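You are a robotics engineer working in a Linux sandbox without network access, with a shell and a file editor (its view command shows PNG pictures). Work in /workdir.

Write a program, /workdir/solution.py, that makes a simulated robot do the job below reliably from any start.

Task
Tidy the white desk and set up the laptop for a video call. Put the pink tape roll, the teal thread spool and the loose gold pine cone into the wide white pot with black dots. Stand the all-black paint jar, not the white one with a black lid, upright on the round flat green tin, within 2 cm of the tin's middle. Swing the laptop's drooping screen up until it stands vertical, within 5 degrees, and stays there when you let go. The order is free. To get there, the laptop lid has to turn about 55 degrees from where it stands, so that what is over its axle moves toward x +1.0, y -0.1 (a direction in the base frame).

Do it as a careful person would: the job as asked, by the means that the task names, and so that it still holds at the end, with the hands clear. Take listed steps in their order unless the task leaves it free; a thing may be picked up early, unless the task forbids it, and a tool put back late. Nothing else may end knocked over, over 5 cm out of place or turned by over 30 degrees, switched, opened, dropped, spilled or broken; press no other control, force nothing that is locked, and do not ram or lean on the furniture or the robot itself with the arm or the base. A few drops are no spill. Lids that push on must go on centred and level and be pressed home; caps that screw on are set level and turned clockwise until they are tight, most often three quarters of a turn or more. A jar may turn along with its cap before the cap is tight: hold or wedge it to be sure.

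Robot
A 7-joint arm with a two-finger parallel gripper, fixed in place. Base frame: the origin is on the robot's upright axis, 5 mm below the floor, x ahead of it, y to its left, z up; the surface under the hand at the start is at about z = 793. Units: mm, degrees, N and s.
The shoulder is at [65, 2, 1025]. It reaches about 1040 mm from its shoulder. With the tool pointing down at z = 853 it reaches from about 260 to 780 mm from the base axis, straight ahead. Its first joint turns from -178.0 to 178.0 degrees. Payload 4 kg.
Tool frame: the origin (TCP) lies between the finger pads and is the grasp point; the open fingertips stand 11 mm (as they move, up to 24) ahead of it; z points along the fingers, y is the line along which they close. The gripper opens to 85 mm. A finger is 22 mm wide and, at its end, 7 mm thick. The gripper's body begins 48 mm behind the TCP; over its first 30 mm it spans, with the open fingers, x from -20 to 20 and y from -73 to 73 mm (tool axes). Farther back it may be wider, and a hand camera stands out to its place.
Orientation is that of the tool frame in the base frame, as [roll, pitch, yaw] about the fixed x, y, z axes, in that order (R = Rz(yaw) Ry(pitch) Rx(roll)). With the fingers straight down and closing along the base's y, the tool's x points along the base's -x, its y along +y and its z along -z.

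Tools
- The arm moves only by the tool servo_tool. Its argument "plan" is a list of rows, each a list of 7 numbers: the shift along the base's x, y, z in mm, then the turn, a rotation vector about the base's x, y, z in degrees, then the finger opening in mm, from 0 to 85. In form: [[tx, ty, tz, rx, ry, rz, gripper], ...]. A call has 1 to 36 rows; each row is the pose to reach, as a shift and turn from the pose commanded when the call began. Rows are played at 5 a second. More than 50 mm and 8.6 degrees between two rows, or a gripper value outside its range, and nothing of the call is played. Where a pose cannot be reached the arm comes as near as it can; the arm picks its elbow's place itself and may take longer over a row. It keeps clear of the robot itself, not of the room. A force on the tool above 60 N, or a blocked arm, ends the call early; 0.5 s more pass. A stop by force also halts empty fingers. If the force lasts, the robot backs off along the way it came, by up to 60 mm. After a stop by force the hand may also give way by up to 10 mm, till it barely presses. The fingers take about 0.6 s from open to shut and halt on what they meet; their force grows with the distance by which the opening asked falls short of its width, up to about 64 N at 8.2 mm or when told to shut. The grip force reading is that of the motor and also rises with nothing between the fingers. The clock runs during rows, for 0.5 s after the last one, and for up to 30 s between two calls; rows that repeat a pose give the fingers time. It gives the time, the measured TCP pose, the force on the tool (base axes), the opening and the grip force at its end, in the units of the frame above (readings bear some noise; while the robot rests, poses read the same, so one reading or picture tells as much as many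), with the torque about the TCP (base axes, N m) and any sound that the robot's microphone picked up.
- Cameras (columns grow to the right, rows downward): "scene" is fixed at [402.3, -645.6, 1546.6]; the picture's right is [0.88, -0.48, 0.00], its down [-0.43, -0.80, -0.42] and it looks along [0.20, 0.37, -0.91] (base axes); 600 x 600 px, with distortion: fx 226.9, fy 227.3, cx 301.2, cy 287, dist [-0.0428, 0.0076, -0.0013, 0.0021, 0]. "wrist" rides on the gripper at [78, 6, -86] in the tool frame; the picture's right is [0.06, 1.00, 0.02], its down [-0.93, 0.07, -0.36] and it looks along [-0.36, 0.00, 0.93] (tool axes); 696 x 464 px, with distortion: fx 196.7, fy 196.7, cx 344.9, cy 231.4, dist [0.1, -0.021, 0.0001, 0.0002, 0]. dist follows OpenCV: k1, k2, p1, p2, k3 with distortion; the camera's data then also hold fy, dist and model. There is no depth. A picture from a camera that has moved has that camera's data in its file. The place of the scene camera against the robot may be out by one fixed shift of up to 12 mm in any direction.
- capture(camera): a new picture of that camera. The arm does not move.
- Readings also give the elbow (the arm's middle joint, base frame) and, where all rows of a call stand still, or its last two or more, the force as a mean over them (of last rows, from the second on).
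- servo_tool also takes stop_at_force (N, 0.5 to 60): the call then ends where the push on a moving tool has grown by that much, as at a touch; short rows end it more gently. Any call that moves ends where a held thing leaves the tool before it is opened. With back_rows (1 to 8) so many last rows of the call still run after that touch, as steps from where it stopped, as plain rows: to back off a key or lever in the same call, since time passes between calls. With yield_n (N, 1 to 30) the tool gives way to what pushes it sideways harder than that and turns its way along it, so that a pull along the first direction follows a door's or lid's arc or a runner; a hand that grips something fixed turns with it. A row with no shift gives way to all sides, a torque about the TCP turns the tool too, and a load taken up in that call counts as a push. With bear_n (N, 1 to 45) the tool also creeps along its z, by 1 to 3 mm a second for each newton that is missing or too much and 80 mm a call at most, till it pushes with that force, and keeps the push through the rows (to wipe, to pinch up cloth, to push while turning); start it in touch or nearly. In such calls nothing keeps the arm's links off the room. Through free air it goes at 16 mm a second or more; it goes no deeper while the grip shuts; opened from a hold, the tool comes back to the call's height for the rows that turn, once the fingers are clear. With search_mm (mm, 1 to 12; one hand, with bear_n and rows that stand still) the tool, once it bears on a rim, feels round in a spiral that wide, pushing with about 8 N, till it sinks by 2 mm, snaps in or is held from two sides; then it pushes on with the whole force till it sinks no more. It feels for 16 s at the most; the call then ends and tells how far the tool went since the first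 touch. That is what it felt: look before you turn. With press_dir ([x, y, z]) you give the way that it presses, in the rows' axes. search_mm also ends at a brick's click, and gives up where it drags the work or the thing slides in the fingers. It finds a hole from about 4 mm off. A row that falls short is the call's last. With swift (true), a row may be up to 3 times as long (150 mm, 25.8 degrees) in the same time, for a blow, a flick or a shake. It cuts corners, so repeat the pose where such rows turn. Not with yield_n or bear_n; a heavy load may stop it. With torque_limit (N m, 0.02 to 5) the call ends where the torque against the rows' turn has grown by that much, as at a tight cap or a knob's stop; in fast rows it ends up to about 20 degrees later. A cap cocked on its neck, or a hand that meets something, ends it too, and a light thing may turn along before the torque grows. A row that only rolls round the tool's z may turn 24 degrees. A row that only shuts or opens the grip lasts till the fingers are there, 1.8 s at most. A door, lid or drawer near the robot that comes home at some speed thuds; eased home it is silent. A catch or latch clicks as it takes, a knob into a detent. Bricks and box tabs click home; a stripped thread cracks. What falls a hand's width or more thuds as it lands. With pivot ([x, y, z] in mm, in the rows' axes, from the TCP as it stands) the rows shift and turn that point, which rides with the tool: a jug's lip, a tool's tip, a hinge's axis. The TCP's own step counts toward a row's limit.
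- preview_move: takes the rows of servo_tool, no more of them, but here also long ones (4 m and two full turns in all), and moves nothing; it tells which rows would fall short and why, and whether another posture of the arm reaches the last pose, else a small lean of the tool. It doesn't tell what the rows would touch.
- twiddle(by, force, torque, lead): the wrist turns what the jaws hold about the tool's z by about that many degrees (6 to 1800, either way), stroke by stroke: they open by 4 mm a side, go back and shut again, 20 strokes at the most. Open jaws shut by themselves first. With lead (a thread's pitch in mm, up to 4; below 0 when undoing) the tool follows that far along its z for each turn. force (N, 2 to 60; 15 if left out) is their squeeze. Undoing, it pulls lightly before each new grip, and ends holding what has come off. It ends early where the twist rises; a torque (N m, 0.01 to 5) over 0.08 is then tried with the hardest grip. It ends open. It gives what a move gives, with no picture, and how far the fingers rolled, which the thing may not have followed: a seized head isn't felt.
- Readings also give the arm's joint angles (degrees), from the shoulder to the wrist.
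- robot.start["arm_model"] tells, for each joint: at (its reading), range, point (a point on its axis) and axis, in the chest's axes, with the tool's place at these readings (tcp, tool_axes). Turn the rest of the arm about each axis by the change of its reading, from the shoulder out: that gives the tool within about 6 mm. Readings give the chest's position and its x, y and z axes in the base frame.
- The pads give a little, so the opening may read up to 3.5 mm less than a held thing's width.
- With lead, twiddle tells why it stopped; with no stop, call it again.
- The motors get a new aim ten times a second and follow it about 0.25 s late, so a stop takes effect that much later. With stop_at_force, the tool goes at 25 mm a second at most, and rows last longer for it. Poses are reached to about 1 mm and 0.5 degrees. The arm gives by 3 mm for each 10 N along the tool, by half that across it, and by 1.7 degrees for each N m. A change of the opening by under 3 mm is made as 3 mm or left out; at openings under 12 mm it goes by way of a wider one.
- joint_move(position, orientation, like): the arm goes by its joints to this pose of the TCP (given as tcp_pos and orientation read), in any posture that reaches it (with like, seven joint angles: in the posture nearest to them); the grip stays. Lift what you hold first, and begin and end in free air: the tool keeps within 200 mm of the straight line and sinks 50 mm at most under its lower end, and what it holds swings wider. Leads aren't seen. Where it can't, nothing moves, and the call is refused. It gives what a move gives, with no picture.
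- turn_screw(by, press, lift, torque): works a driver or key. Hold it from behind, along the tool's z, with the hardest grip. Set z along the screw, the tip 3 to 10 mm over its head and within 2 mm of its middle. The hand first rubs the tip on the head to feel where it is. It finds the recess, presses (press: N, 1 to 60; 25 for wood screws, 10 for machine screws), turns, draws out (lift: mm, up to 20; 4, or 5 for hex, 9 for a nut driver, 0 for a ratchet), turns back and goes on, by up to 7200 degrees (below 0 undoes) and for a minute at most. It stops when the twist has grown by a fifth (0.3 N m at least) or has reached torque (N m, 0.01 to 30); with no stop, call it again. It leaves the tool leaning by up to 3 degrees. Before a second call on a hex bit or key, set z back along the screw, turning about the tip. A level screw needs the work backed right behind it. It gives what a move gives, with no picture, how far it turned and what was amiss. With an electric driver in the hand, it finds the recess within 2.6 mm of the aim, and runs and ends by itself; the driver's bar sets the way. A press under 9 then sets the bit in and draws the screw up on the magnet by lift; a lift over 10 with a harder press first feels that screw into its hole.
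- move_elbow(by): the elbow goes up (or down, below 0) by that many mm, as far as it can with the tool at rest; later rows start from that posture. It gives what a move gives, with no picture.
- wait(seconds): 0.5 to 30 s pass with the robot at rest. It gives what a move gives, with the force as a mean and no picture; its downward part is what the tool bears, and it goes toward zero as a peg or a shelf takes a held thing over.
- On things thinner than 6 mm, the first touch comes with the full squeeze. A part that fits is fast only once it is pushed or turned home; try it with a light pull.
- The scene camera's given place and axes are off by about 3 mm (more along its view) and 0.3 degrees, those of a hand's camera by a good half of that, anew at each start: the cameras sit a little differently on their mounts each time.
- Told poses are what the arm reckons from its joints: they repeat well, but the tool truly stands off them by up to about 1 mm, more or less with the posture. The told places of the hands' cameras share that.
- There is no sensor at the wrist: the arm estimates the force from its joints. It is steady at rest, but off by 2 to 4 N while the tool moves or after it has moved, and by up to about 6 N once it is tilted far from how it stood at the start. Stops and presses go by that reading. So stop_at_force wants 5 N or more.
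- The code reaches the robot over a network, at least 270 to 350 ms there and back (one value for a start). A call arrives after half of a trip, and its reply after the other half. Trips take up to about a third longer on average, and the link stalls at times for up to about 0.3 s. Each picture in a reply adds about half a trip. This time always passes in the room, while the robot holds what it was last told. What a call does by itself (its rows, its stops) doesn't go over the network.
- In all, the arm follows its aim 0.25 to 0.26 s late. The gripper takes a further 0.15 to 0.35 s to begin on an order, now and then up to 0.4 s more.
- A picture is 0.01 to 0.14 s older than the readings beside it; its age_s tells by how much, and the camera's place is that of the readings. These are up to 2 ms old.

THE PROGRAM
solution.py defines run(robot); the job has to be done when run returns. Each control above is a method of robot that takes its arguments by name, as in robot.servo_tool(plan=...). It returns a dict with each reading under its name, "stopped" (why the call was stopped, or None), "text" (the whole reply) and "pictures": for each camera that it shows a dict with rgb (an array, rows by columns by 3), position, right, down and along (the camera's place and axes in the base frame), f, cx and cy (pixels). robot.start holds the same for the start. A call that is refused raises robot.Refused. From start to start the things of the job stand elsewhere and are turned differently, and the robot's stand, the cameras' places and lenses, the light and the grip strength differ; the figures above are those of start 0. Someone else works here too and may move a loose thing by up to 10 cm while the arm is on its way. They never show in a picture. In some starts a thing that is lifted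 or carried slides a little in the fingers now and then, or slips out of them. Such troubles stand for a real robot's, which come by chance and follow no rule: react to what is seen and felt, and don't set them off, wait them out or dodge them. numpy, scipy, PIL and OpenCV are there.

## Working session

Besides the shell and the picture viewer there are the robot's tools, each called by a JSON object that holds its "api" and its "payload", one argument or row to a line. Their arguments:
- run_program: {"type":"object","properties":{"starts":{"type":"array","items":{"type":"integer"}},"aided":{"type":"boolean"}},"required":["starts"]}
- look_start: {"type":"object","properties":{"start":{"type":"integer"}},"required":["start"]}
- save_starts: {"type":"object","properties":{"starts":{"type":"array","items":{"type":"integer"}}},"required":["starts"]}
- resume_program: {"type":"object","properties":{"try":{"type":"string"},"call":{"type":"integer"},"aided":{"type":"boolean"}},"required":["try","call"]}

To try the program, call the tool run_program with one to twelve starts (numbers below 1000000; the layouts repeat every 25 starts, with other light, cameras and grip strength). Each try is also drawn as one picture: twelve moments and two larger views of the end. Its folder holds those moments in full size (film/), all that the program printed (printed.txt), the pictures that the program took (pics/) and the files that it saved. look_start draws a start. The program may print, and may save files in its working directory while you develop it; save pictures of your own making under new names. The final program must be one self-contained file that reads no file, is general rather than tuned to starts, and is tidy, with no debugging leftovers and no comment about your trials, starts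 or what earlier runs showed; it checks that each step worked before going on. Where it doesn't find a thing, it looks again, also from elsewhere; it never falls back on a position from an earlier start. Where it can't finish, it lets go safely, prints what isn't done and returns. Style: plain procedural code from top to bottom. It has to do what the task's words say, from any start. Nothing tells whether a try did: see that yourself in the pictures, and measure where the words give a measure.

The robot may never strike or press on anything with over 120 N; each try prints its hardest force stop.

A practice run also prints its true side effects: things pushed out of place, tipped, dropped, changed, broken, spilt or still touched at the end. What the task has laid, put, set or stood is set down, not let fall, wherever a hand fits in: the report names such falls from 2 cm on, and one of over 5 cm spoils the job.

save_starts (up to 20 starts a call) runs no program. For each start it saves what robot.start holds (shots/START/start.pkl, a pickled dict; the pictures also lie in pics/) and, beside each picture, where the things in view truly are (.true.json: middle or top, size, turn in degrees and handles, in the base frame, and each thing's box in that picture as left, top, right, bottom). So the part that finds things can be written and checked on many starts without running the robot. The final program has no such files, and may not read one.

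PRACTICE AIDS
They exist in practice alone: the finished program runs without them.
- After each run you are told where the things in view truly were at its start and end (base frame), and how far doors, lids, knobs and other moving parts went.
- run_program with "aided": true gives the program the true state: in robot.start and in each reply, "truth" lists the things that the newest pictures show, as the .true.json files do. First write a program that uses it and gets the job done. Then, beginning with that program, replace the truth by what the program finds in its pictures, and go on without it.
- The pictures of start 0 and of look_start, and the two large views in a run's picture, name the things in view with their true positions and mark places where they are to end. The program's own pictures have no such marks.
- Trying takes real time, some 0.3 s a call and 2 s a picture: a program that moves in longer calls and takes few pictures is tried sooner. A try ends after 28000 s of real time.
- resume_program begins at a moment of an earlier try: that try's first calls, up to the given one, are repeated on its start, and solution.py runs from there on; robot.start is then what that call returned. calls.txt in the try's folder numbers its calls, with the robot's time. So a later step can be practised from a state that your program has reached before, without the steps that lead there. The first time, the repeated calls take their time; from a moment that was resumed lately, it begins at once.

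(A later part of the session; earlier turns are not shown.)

```bash
cd /workdir && ls && cat runs/051_start305/log.txt | cut -c1-220 | head -120
```

```text
base.py
build.sh
cam.py
dbg.py
dev.py
e22.py
e23.py
e24.py
e25.py
ed.py
exh.py
exp_lever.py
kin.py
lib.py
mont.py
pics
rep.py
runs
shots
smoke.py
solution.py
src
src_v1
start0
summ.py
summ2.py
sv.py
t1.py
t10.py
t11.py
t12.py
t13.py
t14.py
t15.py
t16.py
t17.py
t18.py
t19.py
t2.py
t20.py
t21.py
t3.py
t4.py
t5.py
t6.py
t7.py
t8.py
t9.py
v
x1.py
x2.py
x3.py
x4.py
x5.py
x6.py
x7.py
xp.py
   2 j take_posture<find_laptop t9 [351, -3, 1289] [-1, -3, 1] 85.1 0.1 [-3, -20, 0, 84, -2, 86, 2]  
   3 s travel<find_laptop t10 [361, -4, 1288] [0, -1, 1] 85.1 0.0 [-3, -23, 0, 89, -2, 79, 3]  
lid 35.0 [0, 0]
   5 s travel<find_laptop t17 [448, -355, 1044] [-1, -4, 1] 85.1 0.0 [-17, 11, 8, 120, 81, 32, -110]  
   7 s travel<find_laptop t22 [441, -288, 1300] [1, -2, 0] 85.1 0.0 [-40, 4, 21, 71, -38, 83, 59]  
   9 s travel<find_laptop t27 [440, 150, 1299] [1, -1, 2] 85.1 0.1 [-26, -16, -43, 83, 2, 68, -19]  
   10 j take_posture<travel<find_laptop t31 [440, 150, 1299] [-1, -1, 2] 85.1 0.2 [38, -10, -2, 84, 27, 73, -40]  
   12 s travel<find_laptop t34 [413, 322, 1138] [-1, -3, 0] 85.1 0.1 [45, 12, -12, 81, 22, 76, -60]  
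   14 s travel<find_laptop t38 [413, 50, 1137] [0, -2, 2] 85.1 0.0 [26, -11, 11, 104, 9, 65, -17]  
lid 35.1 [0, 0]
   16 s travel<push_lid t42 [544, -157, 1093] [0, 0, 1] 0.0 54.6 [72, -39, 88, 120, -7, 14, 54]  
   17 j take_posture<travel<push_lid t48 [544, -157, 1094] [1, 0, 3] 0.0 54.5 [-44, 9, 2, 118, -80, 50, 116]  
   18 s push_lid t50 [593, -158, 1060] [2, -1, 1] 0.0 55.0 [-40, 17, 0, 115, -88, 46, 122]  
   19 s push_lid t53 [623, -158, 1097] [-2, -1, -2] 0.0 54.9 [-37, 16, 0, 107, -79, 43, 108]  
   20 s push_lid t56 [548, -158, 1135] [-2, -2, 0] 0.0 54.3 [-42, 6, 3, 113, -74, 52, 106]  
   21 s travel<check_lid t59 [443, -287, 1297] [1, -2, 2] 85.1 0.0 [-48, 4, 13, 72, -38, 82, 58]  
   23 s travel<check_lid t64 [441, 150, 1297] [0, -1, 2] 85.1 0.1 [-26, -16, -42, 84, 2, 67, -19]  
   24 j take_posture<travel<check_lid t68 [442, 150, 1297] [1, -3, 1] 85.1 0.0 [36, -10, -3, 84, 26, 72, -40]  
lid 43.1 [1, -1]
   26 s travel<push_lid t74 [572, -158, 1130] [0, -3, 2] 0.0 59.4 [77, -42, 83, 112, 20, 20, 25]  
   27 j take_posture<travel<push_lid t80 [572, -158, 1130] [2, -1, 2] 0.0 59.8 [-42, 9, 0, 110, -75, 49, 105]  
   28 s push_lid t81 [617, -158, 1091] [0, -2, 1] 0.0 59.8 [-39, 16, -2, 109, -82, 43, 112]  
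   29 s push_lid t85 [652, -159, 1124] [-3, -2, -3] 0.0 60.3 [-35, 18, -1, 101, -75, 43, 100]  
   30 s push_lid t87 [582, -157, 1172] [1, -2, -1] 0.0 59.3 [-40, 7, 2, 104, -69, 51, 95]  
   31 s travel<check_lid t89 [442, -288, 1297] [1, 0, 0] 85.1 0.1 [-48, 4, 14, 72, -38, 82, 59]  
   33 s travel<check_lid t94 [442, 151, 1297] [0, -2, 0] 85.1 0.1 [-27, -16, -44, 83, 3, 68, -20]  
   34 j take_posture<travel<check_lid t98 [442, 150, 1298] [1, -2, 3] 85.1 0.0 [36, -10, -4, 84, 26, 72, -40]  
lid 51.6 [2, -1]
   36 s travel<push_lid t104 [608, -158, 1165] [1, -1, 2] 0.0 59.8 [82, -36, 88, 103, 9, 24, 33]  
   37 j take_posture<travel<push_lid t110 [608, -158, 1165] [1, -1, 2] 0.0 60.0 [-36, 10, 3, 102, -70, 48, 95]  
   38 s push_lid t112 [647, -158, 1119] [0, 0, 2] 0.0 59.5 [-36, 17, -1, 102, -75, 42, 101]  
   39 s push_lid t115 [686, -159, 1147] [-3, -2, -3] 0.0 58.9 [-32, 20, 0, 93, -69, 42, 91]  
   40 s push_lid t117 [624, -158, 1203] [0, -2, 2] 0.0 60.1 [-35, 10, 2, 95, -63, 50, 84]  
   41 s travel<check_lid t120 [441, -287, 1298] [0, -2, 0] 85.1 0.1 [-46, 4, 16, 72, -38, 82, 58]  
   43 s travel<check_lid t124 [442, 151, 1297] [-1, -2, 2] 85.1 0.1 [-28, -16, -44, 83, 2, 67, -19]  
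   44 j take_posture<travel<check_lid t128 [442, 150, 1297] [0, -2, 1] 85.1 0.0 [38, -10, -2, 85, 27, 72, -40]  
lid 59.6 [4, -1]
   46 s travel<push_lid t134 [647, -158, 1193] [2, -3, 1] 0.0 59.4 [91, -32, 98, 94, -3, 29, 41]  
   47 j take_posture<travel<push_lid t140 [648, -159, 1193] [1, 0, 2] 0.0 60.3 [-34, 13, 1, 93, -64, 48, 85]  
   48 s push_lid t142 [679, -159, 1143] [0, -1, 4] 0.0 59.5 [-33, 19, -1, 94, -70, 42, 93]  
   49 s push_lid t145 [722, -159, 1165] [-3, -2, -2] 0.0 59.8 [-29, 23, 0, 84, -64, 43, 83]  
   50 s push_lid t148 [669, -159, 1230] [0, -2, 2] 0.0 59.9 [-32, 15, 2, 84, -59, 50, 76]  
   51 s travel<check_lid t151 [442, -286, 1297] [1, -1, 1] 85.1 0.1 [-44, 4, 17, 72, -38, 82, 58]  
   53 s travel<check_lid t155 [442, 151, 1297] [1, -2, 1] 85.1 0.0 [-27, -16, -43, 83, 2, 68, -20]  
   54 j take_posture<travel<check_lid t159 [442, 151, 1297] [0, -1, 2] 85.1 0.0 [38, -10, -2, 85, 27, 72, -41]  
lid 67.2 [7, -1]
   56 s travel<push_lid t166 [688, -158, 1215] [1, -2, 2] 0.0 59.5 [10, 24, 63, 85, -82, 68, 85]  
   57 j take_posture<travel<push_lid t170 [689, -158, 1215] [0, 0, 0] 0.0 59.8 [-32, 17, 0, 83, -58, 48, 75]  
   58 s push_lid t172 [714, -158, 1160] [-1, -1, 0] 0.0 59.8 [-32, 22, -3, 86, -64, 41, 85]  
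   59 s push_lid t175 [759, -159, 1176] [-2, 0, 0] 0.0 59.7 [-28, 27, -1, 76, -60, 43, 76]  
   60 s push_lid t178 [715, -158, 1249] [1, -2, 0] 0.0 60.0 [-29, 20, 1, 74, -54, 50, 68]  
   61 s travel<check_lid t180 [441, -288, 1298] [0, -1, 1] 85.1 0.1 [-46, 4, 16, 71, -38, 83, 59]  
   63 s travel<check_lid t184 [442, 151, 1297] [0, -1, 2] 85.1 0.1 [-28, -16, -44, 83, 2, 68, -20]  
   64 j take_posture<travel<check_lid t188 [442, 150, 1297] [2, 0, 1] 85.1 0.0 [39, -10, -2, 84, 27, 73, -41]  
lid 70.8 [29, -1]
   66 s travel<draw_laptop_near t195 [704, -95, 1254] [0, -2, 0] 50.6 0.0 [-10, 45, 21, 2, -26, 110, 82]  
   REFUSED joint_move take_posture<travel<draw_laptop_near it found no way there; nothing moved
   67 s move<draw_laptop_near t198 [713, -101, 1244] [0, -1, 2] 50.6 0.1 [-10, 46, 26, 2, -30, 109, 84]  
   68 s set_gap<release<let_go t199 [712, -101, 1243] [2, 0, 2] 58.2 0.1 [-10, 45, 26, 3, -30, 109, 84]  
   69 s release<let_go t200 [712, -101, 1243] [2, 0, 3] 58.2 0.0 [-10, 45, 26, 3, -30, 109, 84]  
   70 s travel<survey t205 [489, -315, 1075] [-1, -2, 2] 85.1 0.2 [40, 22, 80, 110, 1, 24, -15]  
   71 s travel<survey t207 [447, -356, 1044] [0, -1, 2] 85.1 0.1 [36, 27, 83, 122, -8, 7, -26]  
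   72 j take_posture<travel<survey t212 [447, -356, 1043] [0, -2, 2] 85.1 0.0 [-22, 11, 2, 120, 82, 33, -110]  
   74 s travel<survey t218 [442, -287, 1298] [0, 0, 2] 85.1 0.0 [-46, 4, 15, 72, -38, 82, 59]  
   76 s travel<survey t222 [441, 150, 1296] [0, -1, 1] 85.1 0.0 [-26, -16, -43, 84, 3, 67, -20]  
   77 j take_posture<travel<survey t226 [441, 150, 1297] [0, -1, 2] 85.1 0.1 [38, -10, -2, 85, 27, 72, -41]  
   79 s travel<survey t230 [414, 323, 1136] [-1, -2, 2] 85.1 0.1 [45, 12, -12, 80, 22, 75, -59]  
   81 s travel<survey t234 [413, 50, 1134] [1, -2, 1] 85.1 0.1 [27, -11, 12, 104, 9, 64, -18]  
lid 70.8 [30, -1]
spot pot [18, 19] 0.48 [585, -601, 878] [0. 0. 1.] 
rings pot [18, 19] 0.76 [588, -609, 878] 
spot tin [19, 20, 21, 22] 0.39 [600, 320, 836] [0. 0. 1.] 
rings tin [19, 20, 21, 22] 0.83 [597, 316, 835] 
spot jar [19, 20, 21, 22] 0.64 [434, 284, 851] [0. 0. 1.] 
rings jar [19, 20, 21, 22] 0.68 [431, 281, 851] 
spot white jar [19, 20, 21, 22] 0.75 [719, 225, 851] [0. 0. 1.] 
spot tape [19, 20, 21, 22] 0.71 [620, 112, 819] [0. 0. 1.] 
spot tape [19, 20, 22] 0.00
spot tape [18, 19] 0.00
spot spool [19, 20, 21, 22] 0.50 [442, 204, 841] [0. 0. 1.] 
spot spool [19, 20, 22] 0.00
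spot spool [18, 19] 0.00
spot cone [19, 20, 21, 22] 0.80 [521, 190, 845] [0. 0. 1.] 
spot cone [19, 20, 22] 0.00
spot cone [18, 19] 0.08 [443, -703, 836] [0.2 1.  0. ] 
grasp tape 32
grasp spool 9
grasp cone 0
grasp jar 7
   83 s travel<draw_laptop_near t246 [702, -116, 1225] [2, 0, 0] 50.6 0.0 [-12, 47, 14, 2, -18, 111, 84]  
   REFUSED joint_move take_posture<travel<draw_laptop_near it found no way there; nothing moved
   84 s move<draw_laptop_near t252 [711, -120, 1217] [1, -3, 1] 50.6 0.0 [-12, 48, 21, 1, -25, 111, 86]  
   85 s set_gap<release<let_go t253 [710, -120, 1217] [0, -2, 1] 58.2 0.0 [-12, 48, 21, 1, -25, 110, 87]  
   86 s release<let_go t254 [710, -120, 1217] [0, -2, 1] 58.2 0.1 [-12, 48, 21, 1, -25, 110, 87]  
   87 s travel<survey t259 [490, -318, 1070] [0, -2, 2] 85.1 0.1 [37, 22, 76, 110, 6, 25, -19]  
   88 s travel<survey t261 [446, -356, 1044] [2, -5, 1] 85.1 0.1 [36, 27, 82, 122, -2, 7, -31]  
   89 j take_posture<travel<survey t267 [447, -355, 1043] [-1, -2, 1] 85.1 0.0 [-22, 11, 2, 120, 83, 34, -112]  
   91 s travel<survey t272 [441, -288, 1298] [0, -2, 2] 85.1 0.1 [-47, 4, 14, 71, -38, 82, 58]  
   93 s travel<survey t277 [442, 150, 1297] [-1, 0, 0] 85.1 0.0 [-26, -16, -43, 84, 3, 67, -20]  
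   94 j take_posture<travel<survey t281 [442, 150, 1297] [0, -2, 2] 85.1 0.0 [38, -10, -2, 85, 27, 72, -41]  
   96 s travel<survey t284 [413, 325, 1135] [0, -1, 0] 85.1 0.0 [45, 12, -12, 81, 22, 75, -60]  
   98 s travel<survey t287 [413, 48, 1136] [0, -2, 1] 85.1 0.1 [27, -11, 12, 104, 8, 65, -16]  
lid 70.9 [29, -2]
spot pot [23, 24] 0.46 [585, -604, 878] [0. 0. 1.] 
rings pot [23, 24] 0.75 [588, -609, 878] 
spot tin [24, 25, 26, 27] 0.58 [599, 320, 836] [0. 0. 1.] 
rings tin [24, 25, 26, 27] 0.87 [597, 316, 835] 
spot jar [24, 25, 26, 27] 0.66 [433, 284, 851] [0. 0. 1.] 
rings jar [24, 25, 26, 27] 0.73 [432, 281, 851] 
spot white jar [24, 25, 26, 27] 0.75 [719, 225, 851] [0. 0. 1.] 
spot tape [24, 25, 26, 27] 0.72 [620, 112, 819] [0. 0. 1.] 
spot tape [24, 25, 27] 0.00
spot tape [23, 24] 0.00
spot spool [24, 25, 26, 27] 0.51 [442, 204, 841] [0. 0. 1.] 
spot spool [24, 25, 27] 0.00
spot spool [23, 24] 0.00
spot cone [24, 25, 26, 27] 0.81 [521, 190, 845] [0. 0. 1.] 
spot cone [24, 25, 27] 0.00
spot cone [23, 24] 0.09 [443, -704, 836] [0.2 1.  0. ] 
grasp tape 32
```

```bash
cd /workdir && cat src/10_head.py src/20_geom.py src/25_arm.py src/70_lid.py
```

```text
"""Tidy the desk and stand the laptop's screen upright.

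The program looks over the desk, does one step that is still open, and looks
again, until the pictures show that nothing is left to do.

Lengths are in mm, angles in degrees, forces in N. The sizes of things are
nominal; they are multiplied by a scale that is measured on the laptop.
"Desk axes" and "laptop axes" have x pointing away from the robot, y to the
left and z up.
"""
import cv2
import numpy as np
from scipy.spatial.transform import Rotation

UP = np.array([0.0, 0.0, 1.0])
UNSEEN = -999.0

# The arm
SHOULDER = np.array([60, 1.3, 1025])
UPPER_ARM, FOREARM, HAND_LENGTH = 420.8, 314.4, 309.5
OPEN, RELEASE = 85, 8
TOUCH = 7

# From the shut fingertips to the wrist's rim, and to the corner of the camera's housing (along the hand, across it)
WRIST_LEVER = 211.4
HOUSING_LEVER = (182, 80.6)

# The laptop's plates, from its hinge: near end, far end, half width, lower face, upper face
BASE = (0, 287, 209, -19.5, -6.5)
LID = (1, 284, 209, -3, 3.5)
SCREEN = (17, 275, 202.7, -2.5, -2.5)
PALM_REST, SIDE_FOOT = 172, 85
DROOP = 35
HINGE_HEIGHT = 98
DESK_HEIGHT = 788

# The other things as stacks of cylinders: bottom, top, radius
SHAPES = {"tape": [(0, 16, 24)],
          "spool": [(0, 59, 14.5)],
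          "cone": [(0, 38, 24), (38, 54, 19), (54, 67, 11)],
          "jar": [(0, 60, 32.5), (60, 79, 27)],
          "white jar": [(60, 79, 27)],
          "tin": [(0, 48, 54)],
          "pot": [(0, 44, 68), (44, 88, 72), (88, 132, 77)]}
TAPE_HOLE = 15
POT_FLOOR, POT_FLOOR_RADIUS, POT_MOUTH_RADIUS = 6, 63.5, 73.5
SMALL_THINGS = ("tape", "spool", "cone")
CARRIED_THINGS = SMALL_THINGS + ("jar",)

# Round edges that give a thing's exact place: height, radius
RINGS = {"jar": [(79, 27)], "tin": [(48, 54)], "pot": [(131, 77), (POT_FLOOR, POT_FLOOR_RADIUS)]}
LEAST_RING_SHARE = {"jar": 0.62, "tin": 0.62, "pot": 0.45}

# The least likeness at which a thing counts as found
LEAST_LIKENESS = {"tape": 0.25, "spool": 0.25, "cone": 0.45, "jar": 0.35, "white jar": 0.3, "tin": 0.35, "pot": 0.2}

# Where the camera is and what it looks at, in desk axes from under the laptop's hinge
VIEWPOINTS = {"far right": ((-400, -185, 345), (-290, -450, 30)),
              "high right": ((-400, -130, 600), (-140, -130, 190)),
              "high left": ((-400, 300, 600), (-140, 300, 190)),
              "far left": ((-390, 470, 430), (-300, 470, 30)),
              "left": ((-390, 200, 430), (-300, 200, 30))}

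# Shifts of the camera from the viewpoints, to look again from elsewhere
ASIDES = ((0, 0, 0), (-20, 70, -20), (-10, -100, -30))

# Strips of the desk: from y, to y, and the viewpoints that see them
STRIPS = {"left": (90, 620, ("high right", "high left", "far left", "left")),
          "middle": (-220, 90, ("high right", "high left", "left")),
          "right": (-700, -220, ("far right", "high right"))}

# ---------------------------------------------------------------- geometry

def sin(angle):
    return np.sin(np.radians(angle))


def cos(angle):
    return np.cos(np.radians(angle))


def asin(value):
    return np.degrees(np.arcsin(np.clip(value, -1, 1)))


def acos(value):
    return 90 - asin(value)


def atan2(y, x):
    return np.degrees(np.arctan2(y, x))


def corner(first, second, opposite):
    """The angle between two sides of a triangle."""
    return acos((first ** 2 + second ** 2 - opposite ** 2) / (2 * first * second))


def dot(first, second):
    return np.einsum("...i,...i", first, second)


def norm(vectors):
    return np.sqrt(dot(vectors, vectors))


def unit(vectors):
    return vectors / (norm(vectors)[..., None] + 1e-9)


def wrap(angle):
    return (angle + 180) % 360 - 180


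def level(angle):
    """The level unit vector(s) that point this way."""
    return np.stack([cos(angle), sin(angle), 0 * cos(angle)], axis=-1)


def heading_of(vector):
    return atan2(vector[1], vector[0])


def at_level(point, height):
    return np.array([point[0], point[1], height])


def turn(axis, angle):
    return Rotation.from_rotvec(np.multiply(axis, angle), degrees=True).as_matrix()


def axes(yaw):
    """Rows: the x, y and z axes of a frame that is turned by yaw."""
    return turn(UP, yaw).T


def lattice(*ranges):
    """All combinations of the values, one to a row."""
    return np.stack(np.meshgrid(*ranges, indexing="ij"), axis=-1).reshape(-1, len(ranges)).astype(float)


# ---------------------------------------------------------------- the arm

def hand(heading, tilt=0):
    """Tool axes with the camera on the side of the heading and the fingers tilted from straight down toward it."""
    return turn(UP, heading) @ np.diag([1, -1, -1]) @ turn([0, 1, 0], tilt)


def fingertips(gap):
    """How far the fingertips stand ahead of the TCP."""
    return np.sqrt(57.15 ** 2 - (gap / 2 - 5.7) ** 2) - 32.8


def bearing(point):
    return heading_of(point - SHOULDER)


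def posture(point, tool):
    """The joint angles for a pose, with the elbow up."""
    wrist = point - HAND_LENGTH * tool[:, 2] - SHOULDER
    span = norm(wrist)
    swing = heading_of(wrist)
    lean = atan2(norm(wrist[:2]), wrist[2]) - corner(UPPER_ARM, span, FOREARM)
    bend = 180 - corner(UPPER_ARM, FOREARM, span)
    rest = (turn(UP, swing) @ turn([0, 1, 0], lean + bend)).T @ tool @ np.diag([-1, -1, 1])
    side = 1 if rest[0, 2] >= 0 else -1
    return np.array([swing, lean, 0, bend, -atan2(side * rest[1, 2], side * rest[0, 2]),
                     side * acos(rest[2, 2]), -atan2(side * rest[2, 1], -side * rest[2, 0])])


def reachable(point, tool):
    joints, span = posture(point, tool), norm(point - HAND_LENGTH * tool[:, 2] - SHOULDER)
    return 285 < span < 705 and abs(joints[5]) < 112 and abs(joints[6]) < 160


def note(job, reply):
    """Keeps the readings of a reply; gives why the call was stopped, or None."""
    job["reply"], job["tcp"] = reply, np.array(reply["tcp_pos"], float)
    job["tool"] = Rotation.from_euler("xyz", reply["orientation"], degrees=True).as_matrix()
    return reply.get("stopped")


def play(job, shifts, turns=0, **options):
    """Plays rows of shifts and turns at the opening last asked for."""
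    shifts = np.array(shifts, float)
    rows = np.column_stack([shifts, turns + 0 * shifts, np.full(len(shifts), job["gap"])])
    return note(job, job["robot"].servo_tool(plan=rows.tolist(), **options))


def follow(job, poses, **options):
    """Goes through up to 36 poses that lie close together."""
    turns = Rotation.from_matrix([tool @ job["tool"].T for _, tool in poses]).as_rotvec(degrees=True)
    return play(job, [point - job["tcp"] for point, _ in poses], turns, **options)


def lean_and_heading(point, tool):
    """A tool's lean from straight down (x and y of a rotation vector) and its heading, within the wrist's range."""
    lean = unit(np.cross(tool[:, 2], UP)) * acos(-tool[2, 2])
    straight = turn(lean, -1) @ tool
    outward = bearing(point - HAND_LENGTH * tool[:, 2] / 2)
    return lean + UP * (outward + wrap(heading_of(straight[:, 0]) - outward))


def glide(job, point, tool, pace, **options):
    """Goes straight toward a pose, by pace mm a row; gives why it stopped on the way, or None."""
    for _ in range(4):
        first = lean_and_heading(job["tcp"], job["tool"])
        shift, change = point - job["tcp"], lean_and_heading(point, tool) - first
        count = int(max(norm(shift) / pace, (norm(change[:2]) + abs(change[2])) / 8)) + 1
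        parts = np.arange(1, count + 1)[:21 if norm(change) > 150 else 36, None] / count
        tools = [turn(angles * [1, 1, 0], 1) @ hand(angles[2]) for angles in first + parts * change]
        stopped = follow(job, list(zip(job["tcp"] + parts * shift, tools)), **options)
        if stopped or len(parts) == count:
            break
    return stopped


def move(job, point, tool=None, pace=40):
    """Goes straight to a pose through free air."""
    stopped = glide(job, point, job["tool"] if tool is None else tool, pace)
    if stopped or norm(point - job["tcp"]) > 15:
        raise RuntimeError(f"a move ended early ({stopped or 'out of reach'})")


def feel(job, point):
    """Goes slowly toward a point and stops at a touch; gives how far it is short of the point."""
    glide(job, point, job["tool"], 5, stop_at_force=TOUCH)
    return norm(point - job["tcp"])


def take_posture(job, point, tool):
    """Goes by the joints to the elbow-up posture of a pose; gives whether the robot could."""
    try:
        angles = Rotation.from_matrix(tool).as_euler("xyz", degrees=True)
        return not note(job, job["robot"].joint_move(position=point.tolist(), orientation=angles.tolist(),
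                                                     like=posture(point, tool).tolist()))
    except job["robot"].Refused:
        return False


def travel(job, point, tool, slack=25):
    """Goes straight to a pose in free air, and puts the elbow back up if it has strayed."""
    stopped = glide(job, point, tool, 40)
    if stopped:
        raise RuntimeError(f"a move ended early ({stopped})")
    if np.abs(job["reply"]["joint angles"] - posture(point, tool)).max() > slack or norm(point - job["tcp"]) > 5:
        take_posture(job, point, tool)


def set_gap(job, gap):
    job["gap"] = float(np.clip(gap, 0, OPEN))
    play(job, [0 * UP])

# ---------------------------------------------------------------- raising the screen

def by_lid(laptop, angle, radius, before):
    """The point this far from the hinge and this far before the screen, for a lid at this angle."""
    local = np.array([-radius * cos(angle) - before * sin(angle), 0, radius * sin(angle) - before * cos(angle)])
    return laptop["hinge"] + local @ laptop["axes"]


def laptop_shift(job):
    """How far the laptop has slid, in desk axes."""
    return job["home"]["axes"] @ (by_lid(job["laptop"], 0, 140, 0) - by_lid(job["home"], 0, 140, 0))


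def push_lid(job, goal):
    """Pushes the top of the lid along its arc with the fingertips; gives whether a light push was enough."""
    laptop, radius = job["laptop"], LID[1] * job["scale"] - 14
    angle, tool = laptop["angle"], hand(laptop["yaw"] + 15, 60)
    tip = tool @ [11, 0, fingertips(0)]
    job["gap"] = 0
    travel(job, by_lid(laptop, angle, radius + 60, 16) - tip, tool)
    follow(job, [(by_lid(laptop, angle, radius + out, before) - tip, tool)
                 for out, before in ((40, 22), (20, 22), (0, 19), (0, 14))])
    arc = [(by_lid(laptop, step, radius, 3.5) - tip, tool) for step in np.linspace(angle - 1, goal, 12)]
    stopped = follow(job, arc, stop_at_force=9)
    back, _, height = laptop["axes"] @ (job["tcp"] + tip - laptop["hinge"])
    follow(job, [(by_lid(laptop, atan2(height, -back), radius + out, before) - tip, tool)
                 for out, before in ((0, 5), (0, 10), (0, 16), (0, 22), (20, 24), (40, 24), (60, 24), (80, 24))])
    return not stopped


def lever_pitch(angle, foot, clearance=0):
    """The hand's pitch at which the camera's housing is this clear of the lid, with the fingertips on the base."""
    length, offset = HOUSING_LEVER
    return angle + asin((foot * sin(angle) - clearance) / np.hypot(length, offset)) - atan2(offset, length)


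def lever_pose(tips, direction, pitch, twist, lean=0):
    tool = turn(level(direction + 90), pitch - 90) @ turn(level(direction), lean) @ hand(direction + twist)
    return tips - fingertips(0) * tool[:, 2], tool


def lever(job, way, direction, swing, pull):
    """Holds the laptop's base down with the fingertips and swings the hand up about them, which lifts the lid.

    The fingertips pull against the lid's push, unless the laptop already stands far forward."""
    job["gap"] = 0
    travel(job, *way[0], slack=5)
    if follow(job, way[1:]):
        glide(job, *way[0], 15)
        raise RuntimeError("the hand met something on its way under the lid")
    for force in (15, 44):
        play(job, [0 * UP] * 6, bear_n=force, press_dir=[0, 0, -1])
    back, axle, rows = -level(direction), level(direction + 90), np.arange(1, 31)[:, None]
    pulls = back * pull * ramp(laptop_shift(job)[0], -40, -30) * ramp(rows, 0, 16)
    for shifts, turns in ((pulls, swing * rows / 30), (0 * pulls[:8], -14 * rows[:8] / 8)):
        play(job, shifts, axle * turns, pivot=(fingertips(0) * job["tool"][:, 2]).tolist(),
             bear_n=45, press_dir=(back * sin(22) - UP * cos(22)).tolist())
    play(job, 7 * rows[:6] * UP)
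    move(job, job["tcp"] + 60 * UP + 70 * back, pace=20)


def lever_from_front(job, twist, clearance, last_pitch):
    """Levers a low lid from the palm rest; the hand slides in under the lid's edge."""
    laptop, scale = job["laptop"], job["scale"]
    foot = laptop["hinge"] + np.array([-PALM_REST, 100, 0]) * scale @ laptop["axes"]
    direction = bearing(foot)
    back = -level(direction) / cos(direction - laptop["yaw"])
    edge = LID[1] * scale * level(laptop["angle"]) - [PALM_REST * scale, 11, 0]
    pitch, depth = atan2(edge[1], edge[0]) - asin(clearance / norm(edge)), np.sqrt(norm(edge) ** 2 - clearance ** 2)
    way = []
    for part in np.linspace(0, 1, 16):
        now = 88 + (pitch - 88) * part ** 1.5
        out, height, _ = edge + level(now - 90) * (clearance + 15 * (1 - part ** 2)) - level(now) * depth * part
        way.append(lever_pose(foot + back * out + UP * (11 + max(height, 0)), direction, now, twist))
    lever(job, way, direction, last_pitch - pitch, 8)
    move(job, job["tcp"] + 150 * UP - 20 * level(direction))


def side_pose(job, pitch, back=0, rise=0):
    """The hand's pose with the fingertips over the strip left of the keys."""
    laptop = job["laptop"]
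    tips = laptop["hinge"] + np.array([-SIDE_FOOT - back, 192 * job["scale"] + 6, 11 + rise]) @ laptop["axes"]
    return lever_pose(tips, laptop["yaw"], pitch, 50, 12)


def lever_from_side(job, last_pitch, pull):
    """Levers a steep lid from beside the keys."""
    pitch = lever_pitch(job["laptop"]["angle"], SIDE_FOOT, 16)
    way = [side_pose(job, pitch, 120 * part, 80 * part) for part in np.linspace(1, 0, 10)]
    lever(job, way, job["laptop"]["yaw"], last_pitch - pitch, pull)


def draw_laptop_near(job, distance):
    """Pinches the lid's edge and draws the laptop square, this far nearer than it first stood."""
    laptop, home = job["laptop"], job["home"]
    radius, angle = LID[1] * job["scale"] - 14, laptop["angle"]
    tool = hand(laptop["yaw"], 90 - angle) @ turn(UP, -90)
    job["gap"] = 50
    travel(job, by_lid(laptop, angle, radius + 80, 0), tool, slack=5)
    move(job, by_lid(laptop, angle, radius, 0), tool, pace=15)
    set_gap(job, 2)
    square = turn(UP, home["yaw"] - laptop["yaw"]) @ tool
    glide(job, by_lid(home, angle, radius, 0) - distance * home["axes"][0], square, 6)
    set_gap(job, 50)
    move(job, job["tcp"] - 70 * job["tool"][:, 2], pace=20)


def check_lid(job):
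    if not measure_laptop(job, look_over(job, ["high right", "high left"])):
        raise RuntimeError("the laptop can't be made out")
    return job["laptop"]["angle"]


def raise_screen(job):
    """Pushes the lid up in stages. A hinge so stiff that the laptop would slide or tip is levered instead.

    The stiffer the hinge, the more the levering hand lags behind its aim; each stroke allows for the last lag."""
    angle, palm_rest, lag, drawn = job["laptop"]["angle"], PALM_REST * job["scale"], 8, False
    for _ in range(14):
        slid = laptop_shift(job)[0]
        if angle > (86.7 if lag < 15 else 86):
            return
        if not job["stiff"]:
            job["stiff"] = not push_lid(job, angle + 8 if angle < 79 else 90)
            angle = check_lid(job)
            job["stiff"] |= laptop_shift(job)[0] > 10
        elif 58 < angle < 72 and not drawn and (slid > 6 or not reachable(*side_pose(job, 92, -10))):
            draw_laptop_near(job, 31)
            angle, drawn = check_lid(job), True
        elif slid > 34:
            raise RuntimeError("the laptop would slide out of its place")
        elif angle < 40:
            lever_from_front(job, 130, 60, 172.7 - corner(WRIST_LEVER, palm_rest, LID[1] * job["scale"]))
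            angle = check_lid(job)
        elif angle < 58:
            lever_from_front(job, 50, 91, lever_pitch(64, palm_rest) + 7)
            angle = check_lid(job)
        else:
            last_pitch = lever_pitch(88.5, SIDE_FOOT) + lag
            lever_from_side(job, last_pitch, np.interp(lag, [8, 15], [15, 32]))
            angle = check_lid(job)
            lag = min(last_pitch - lever_pitch(angle, SIDE_FOOT), 19)
```

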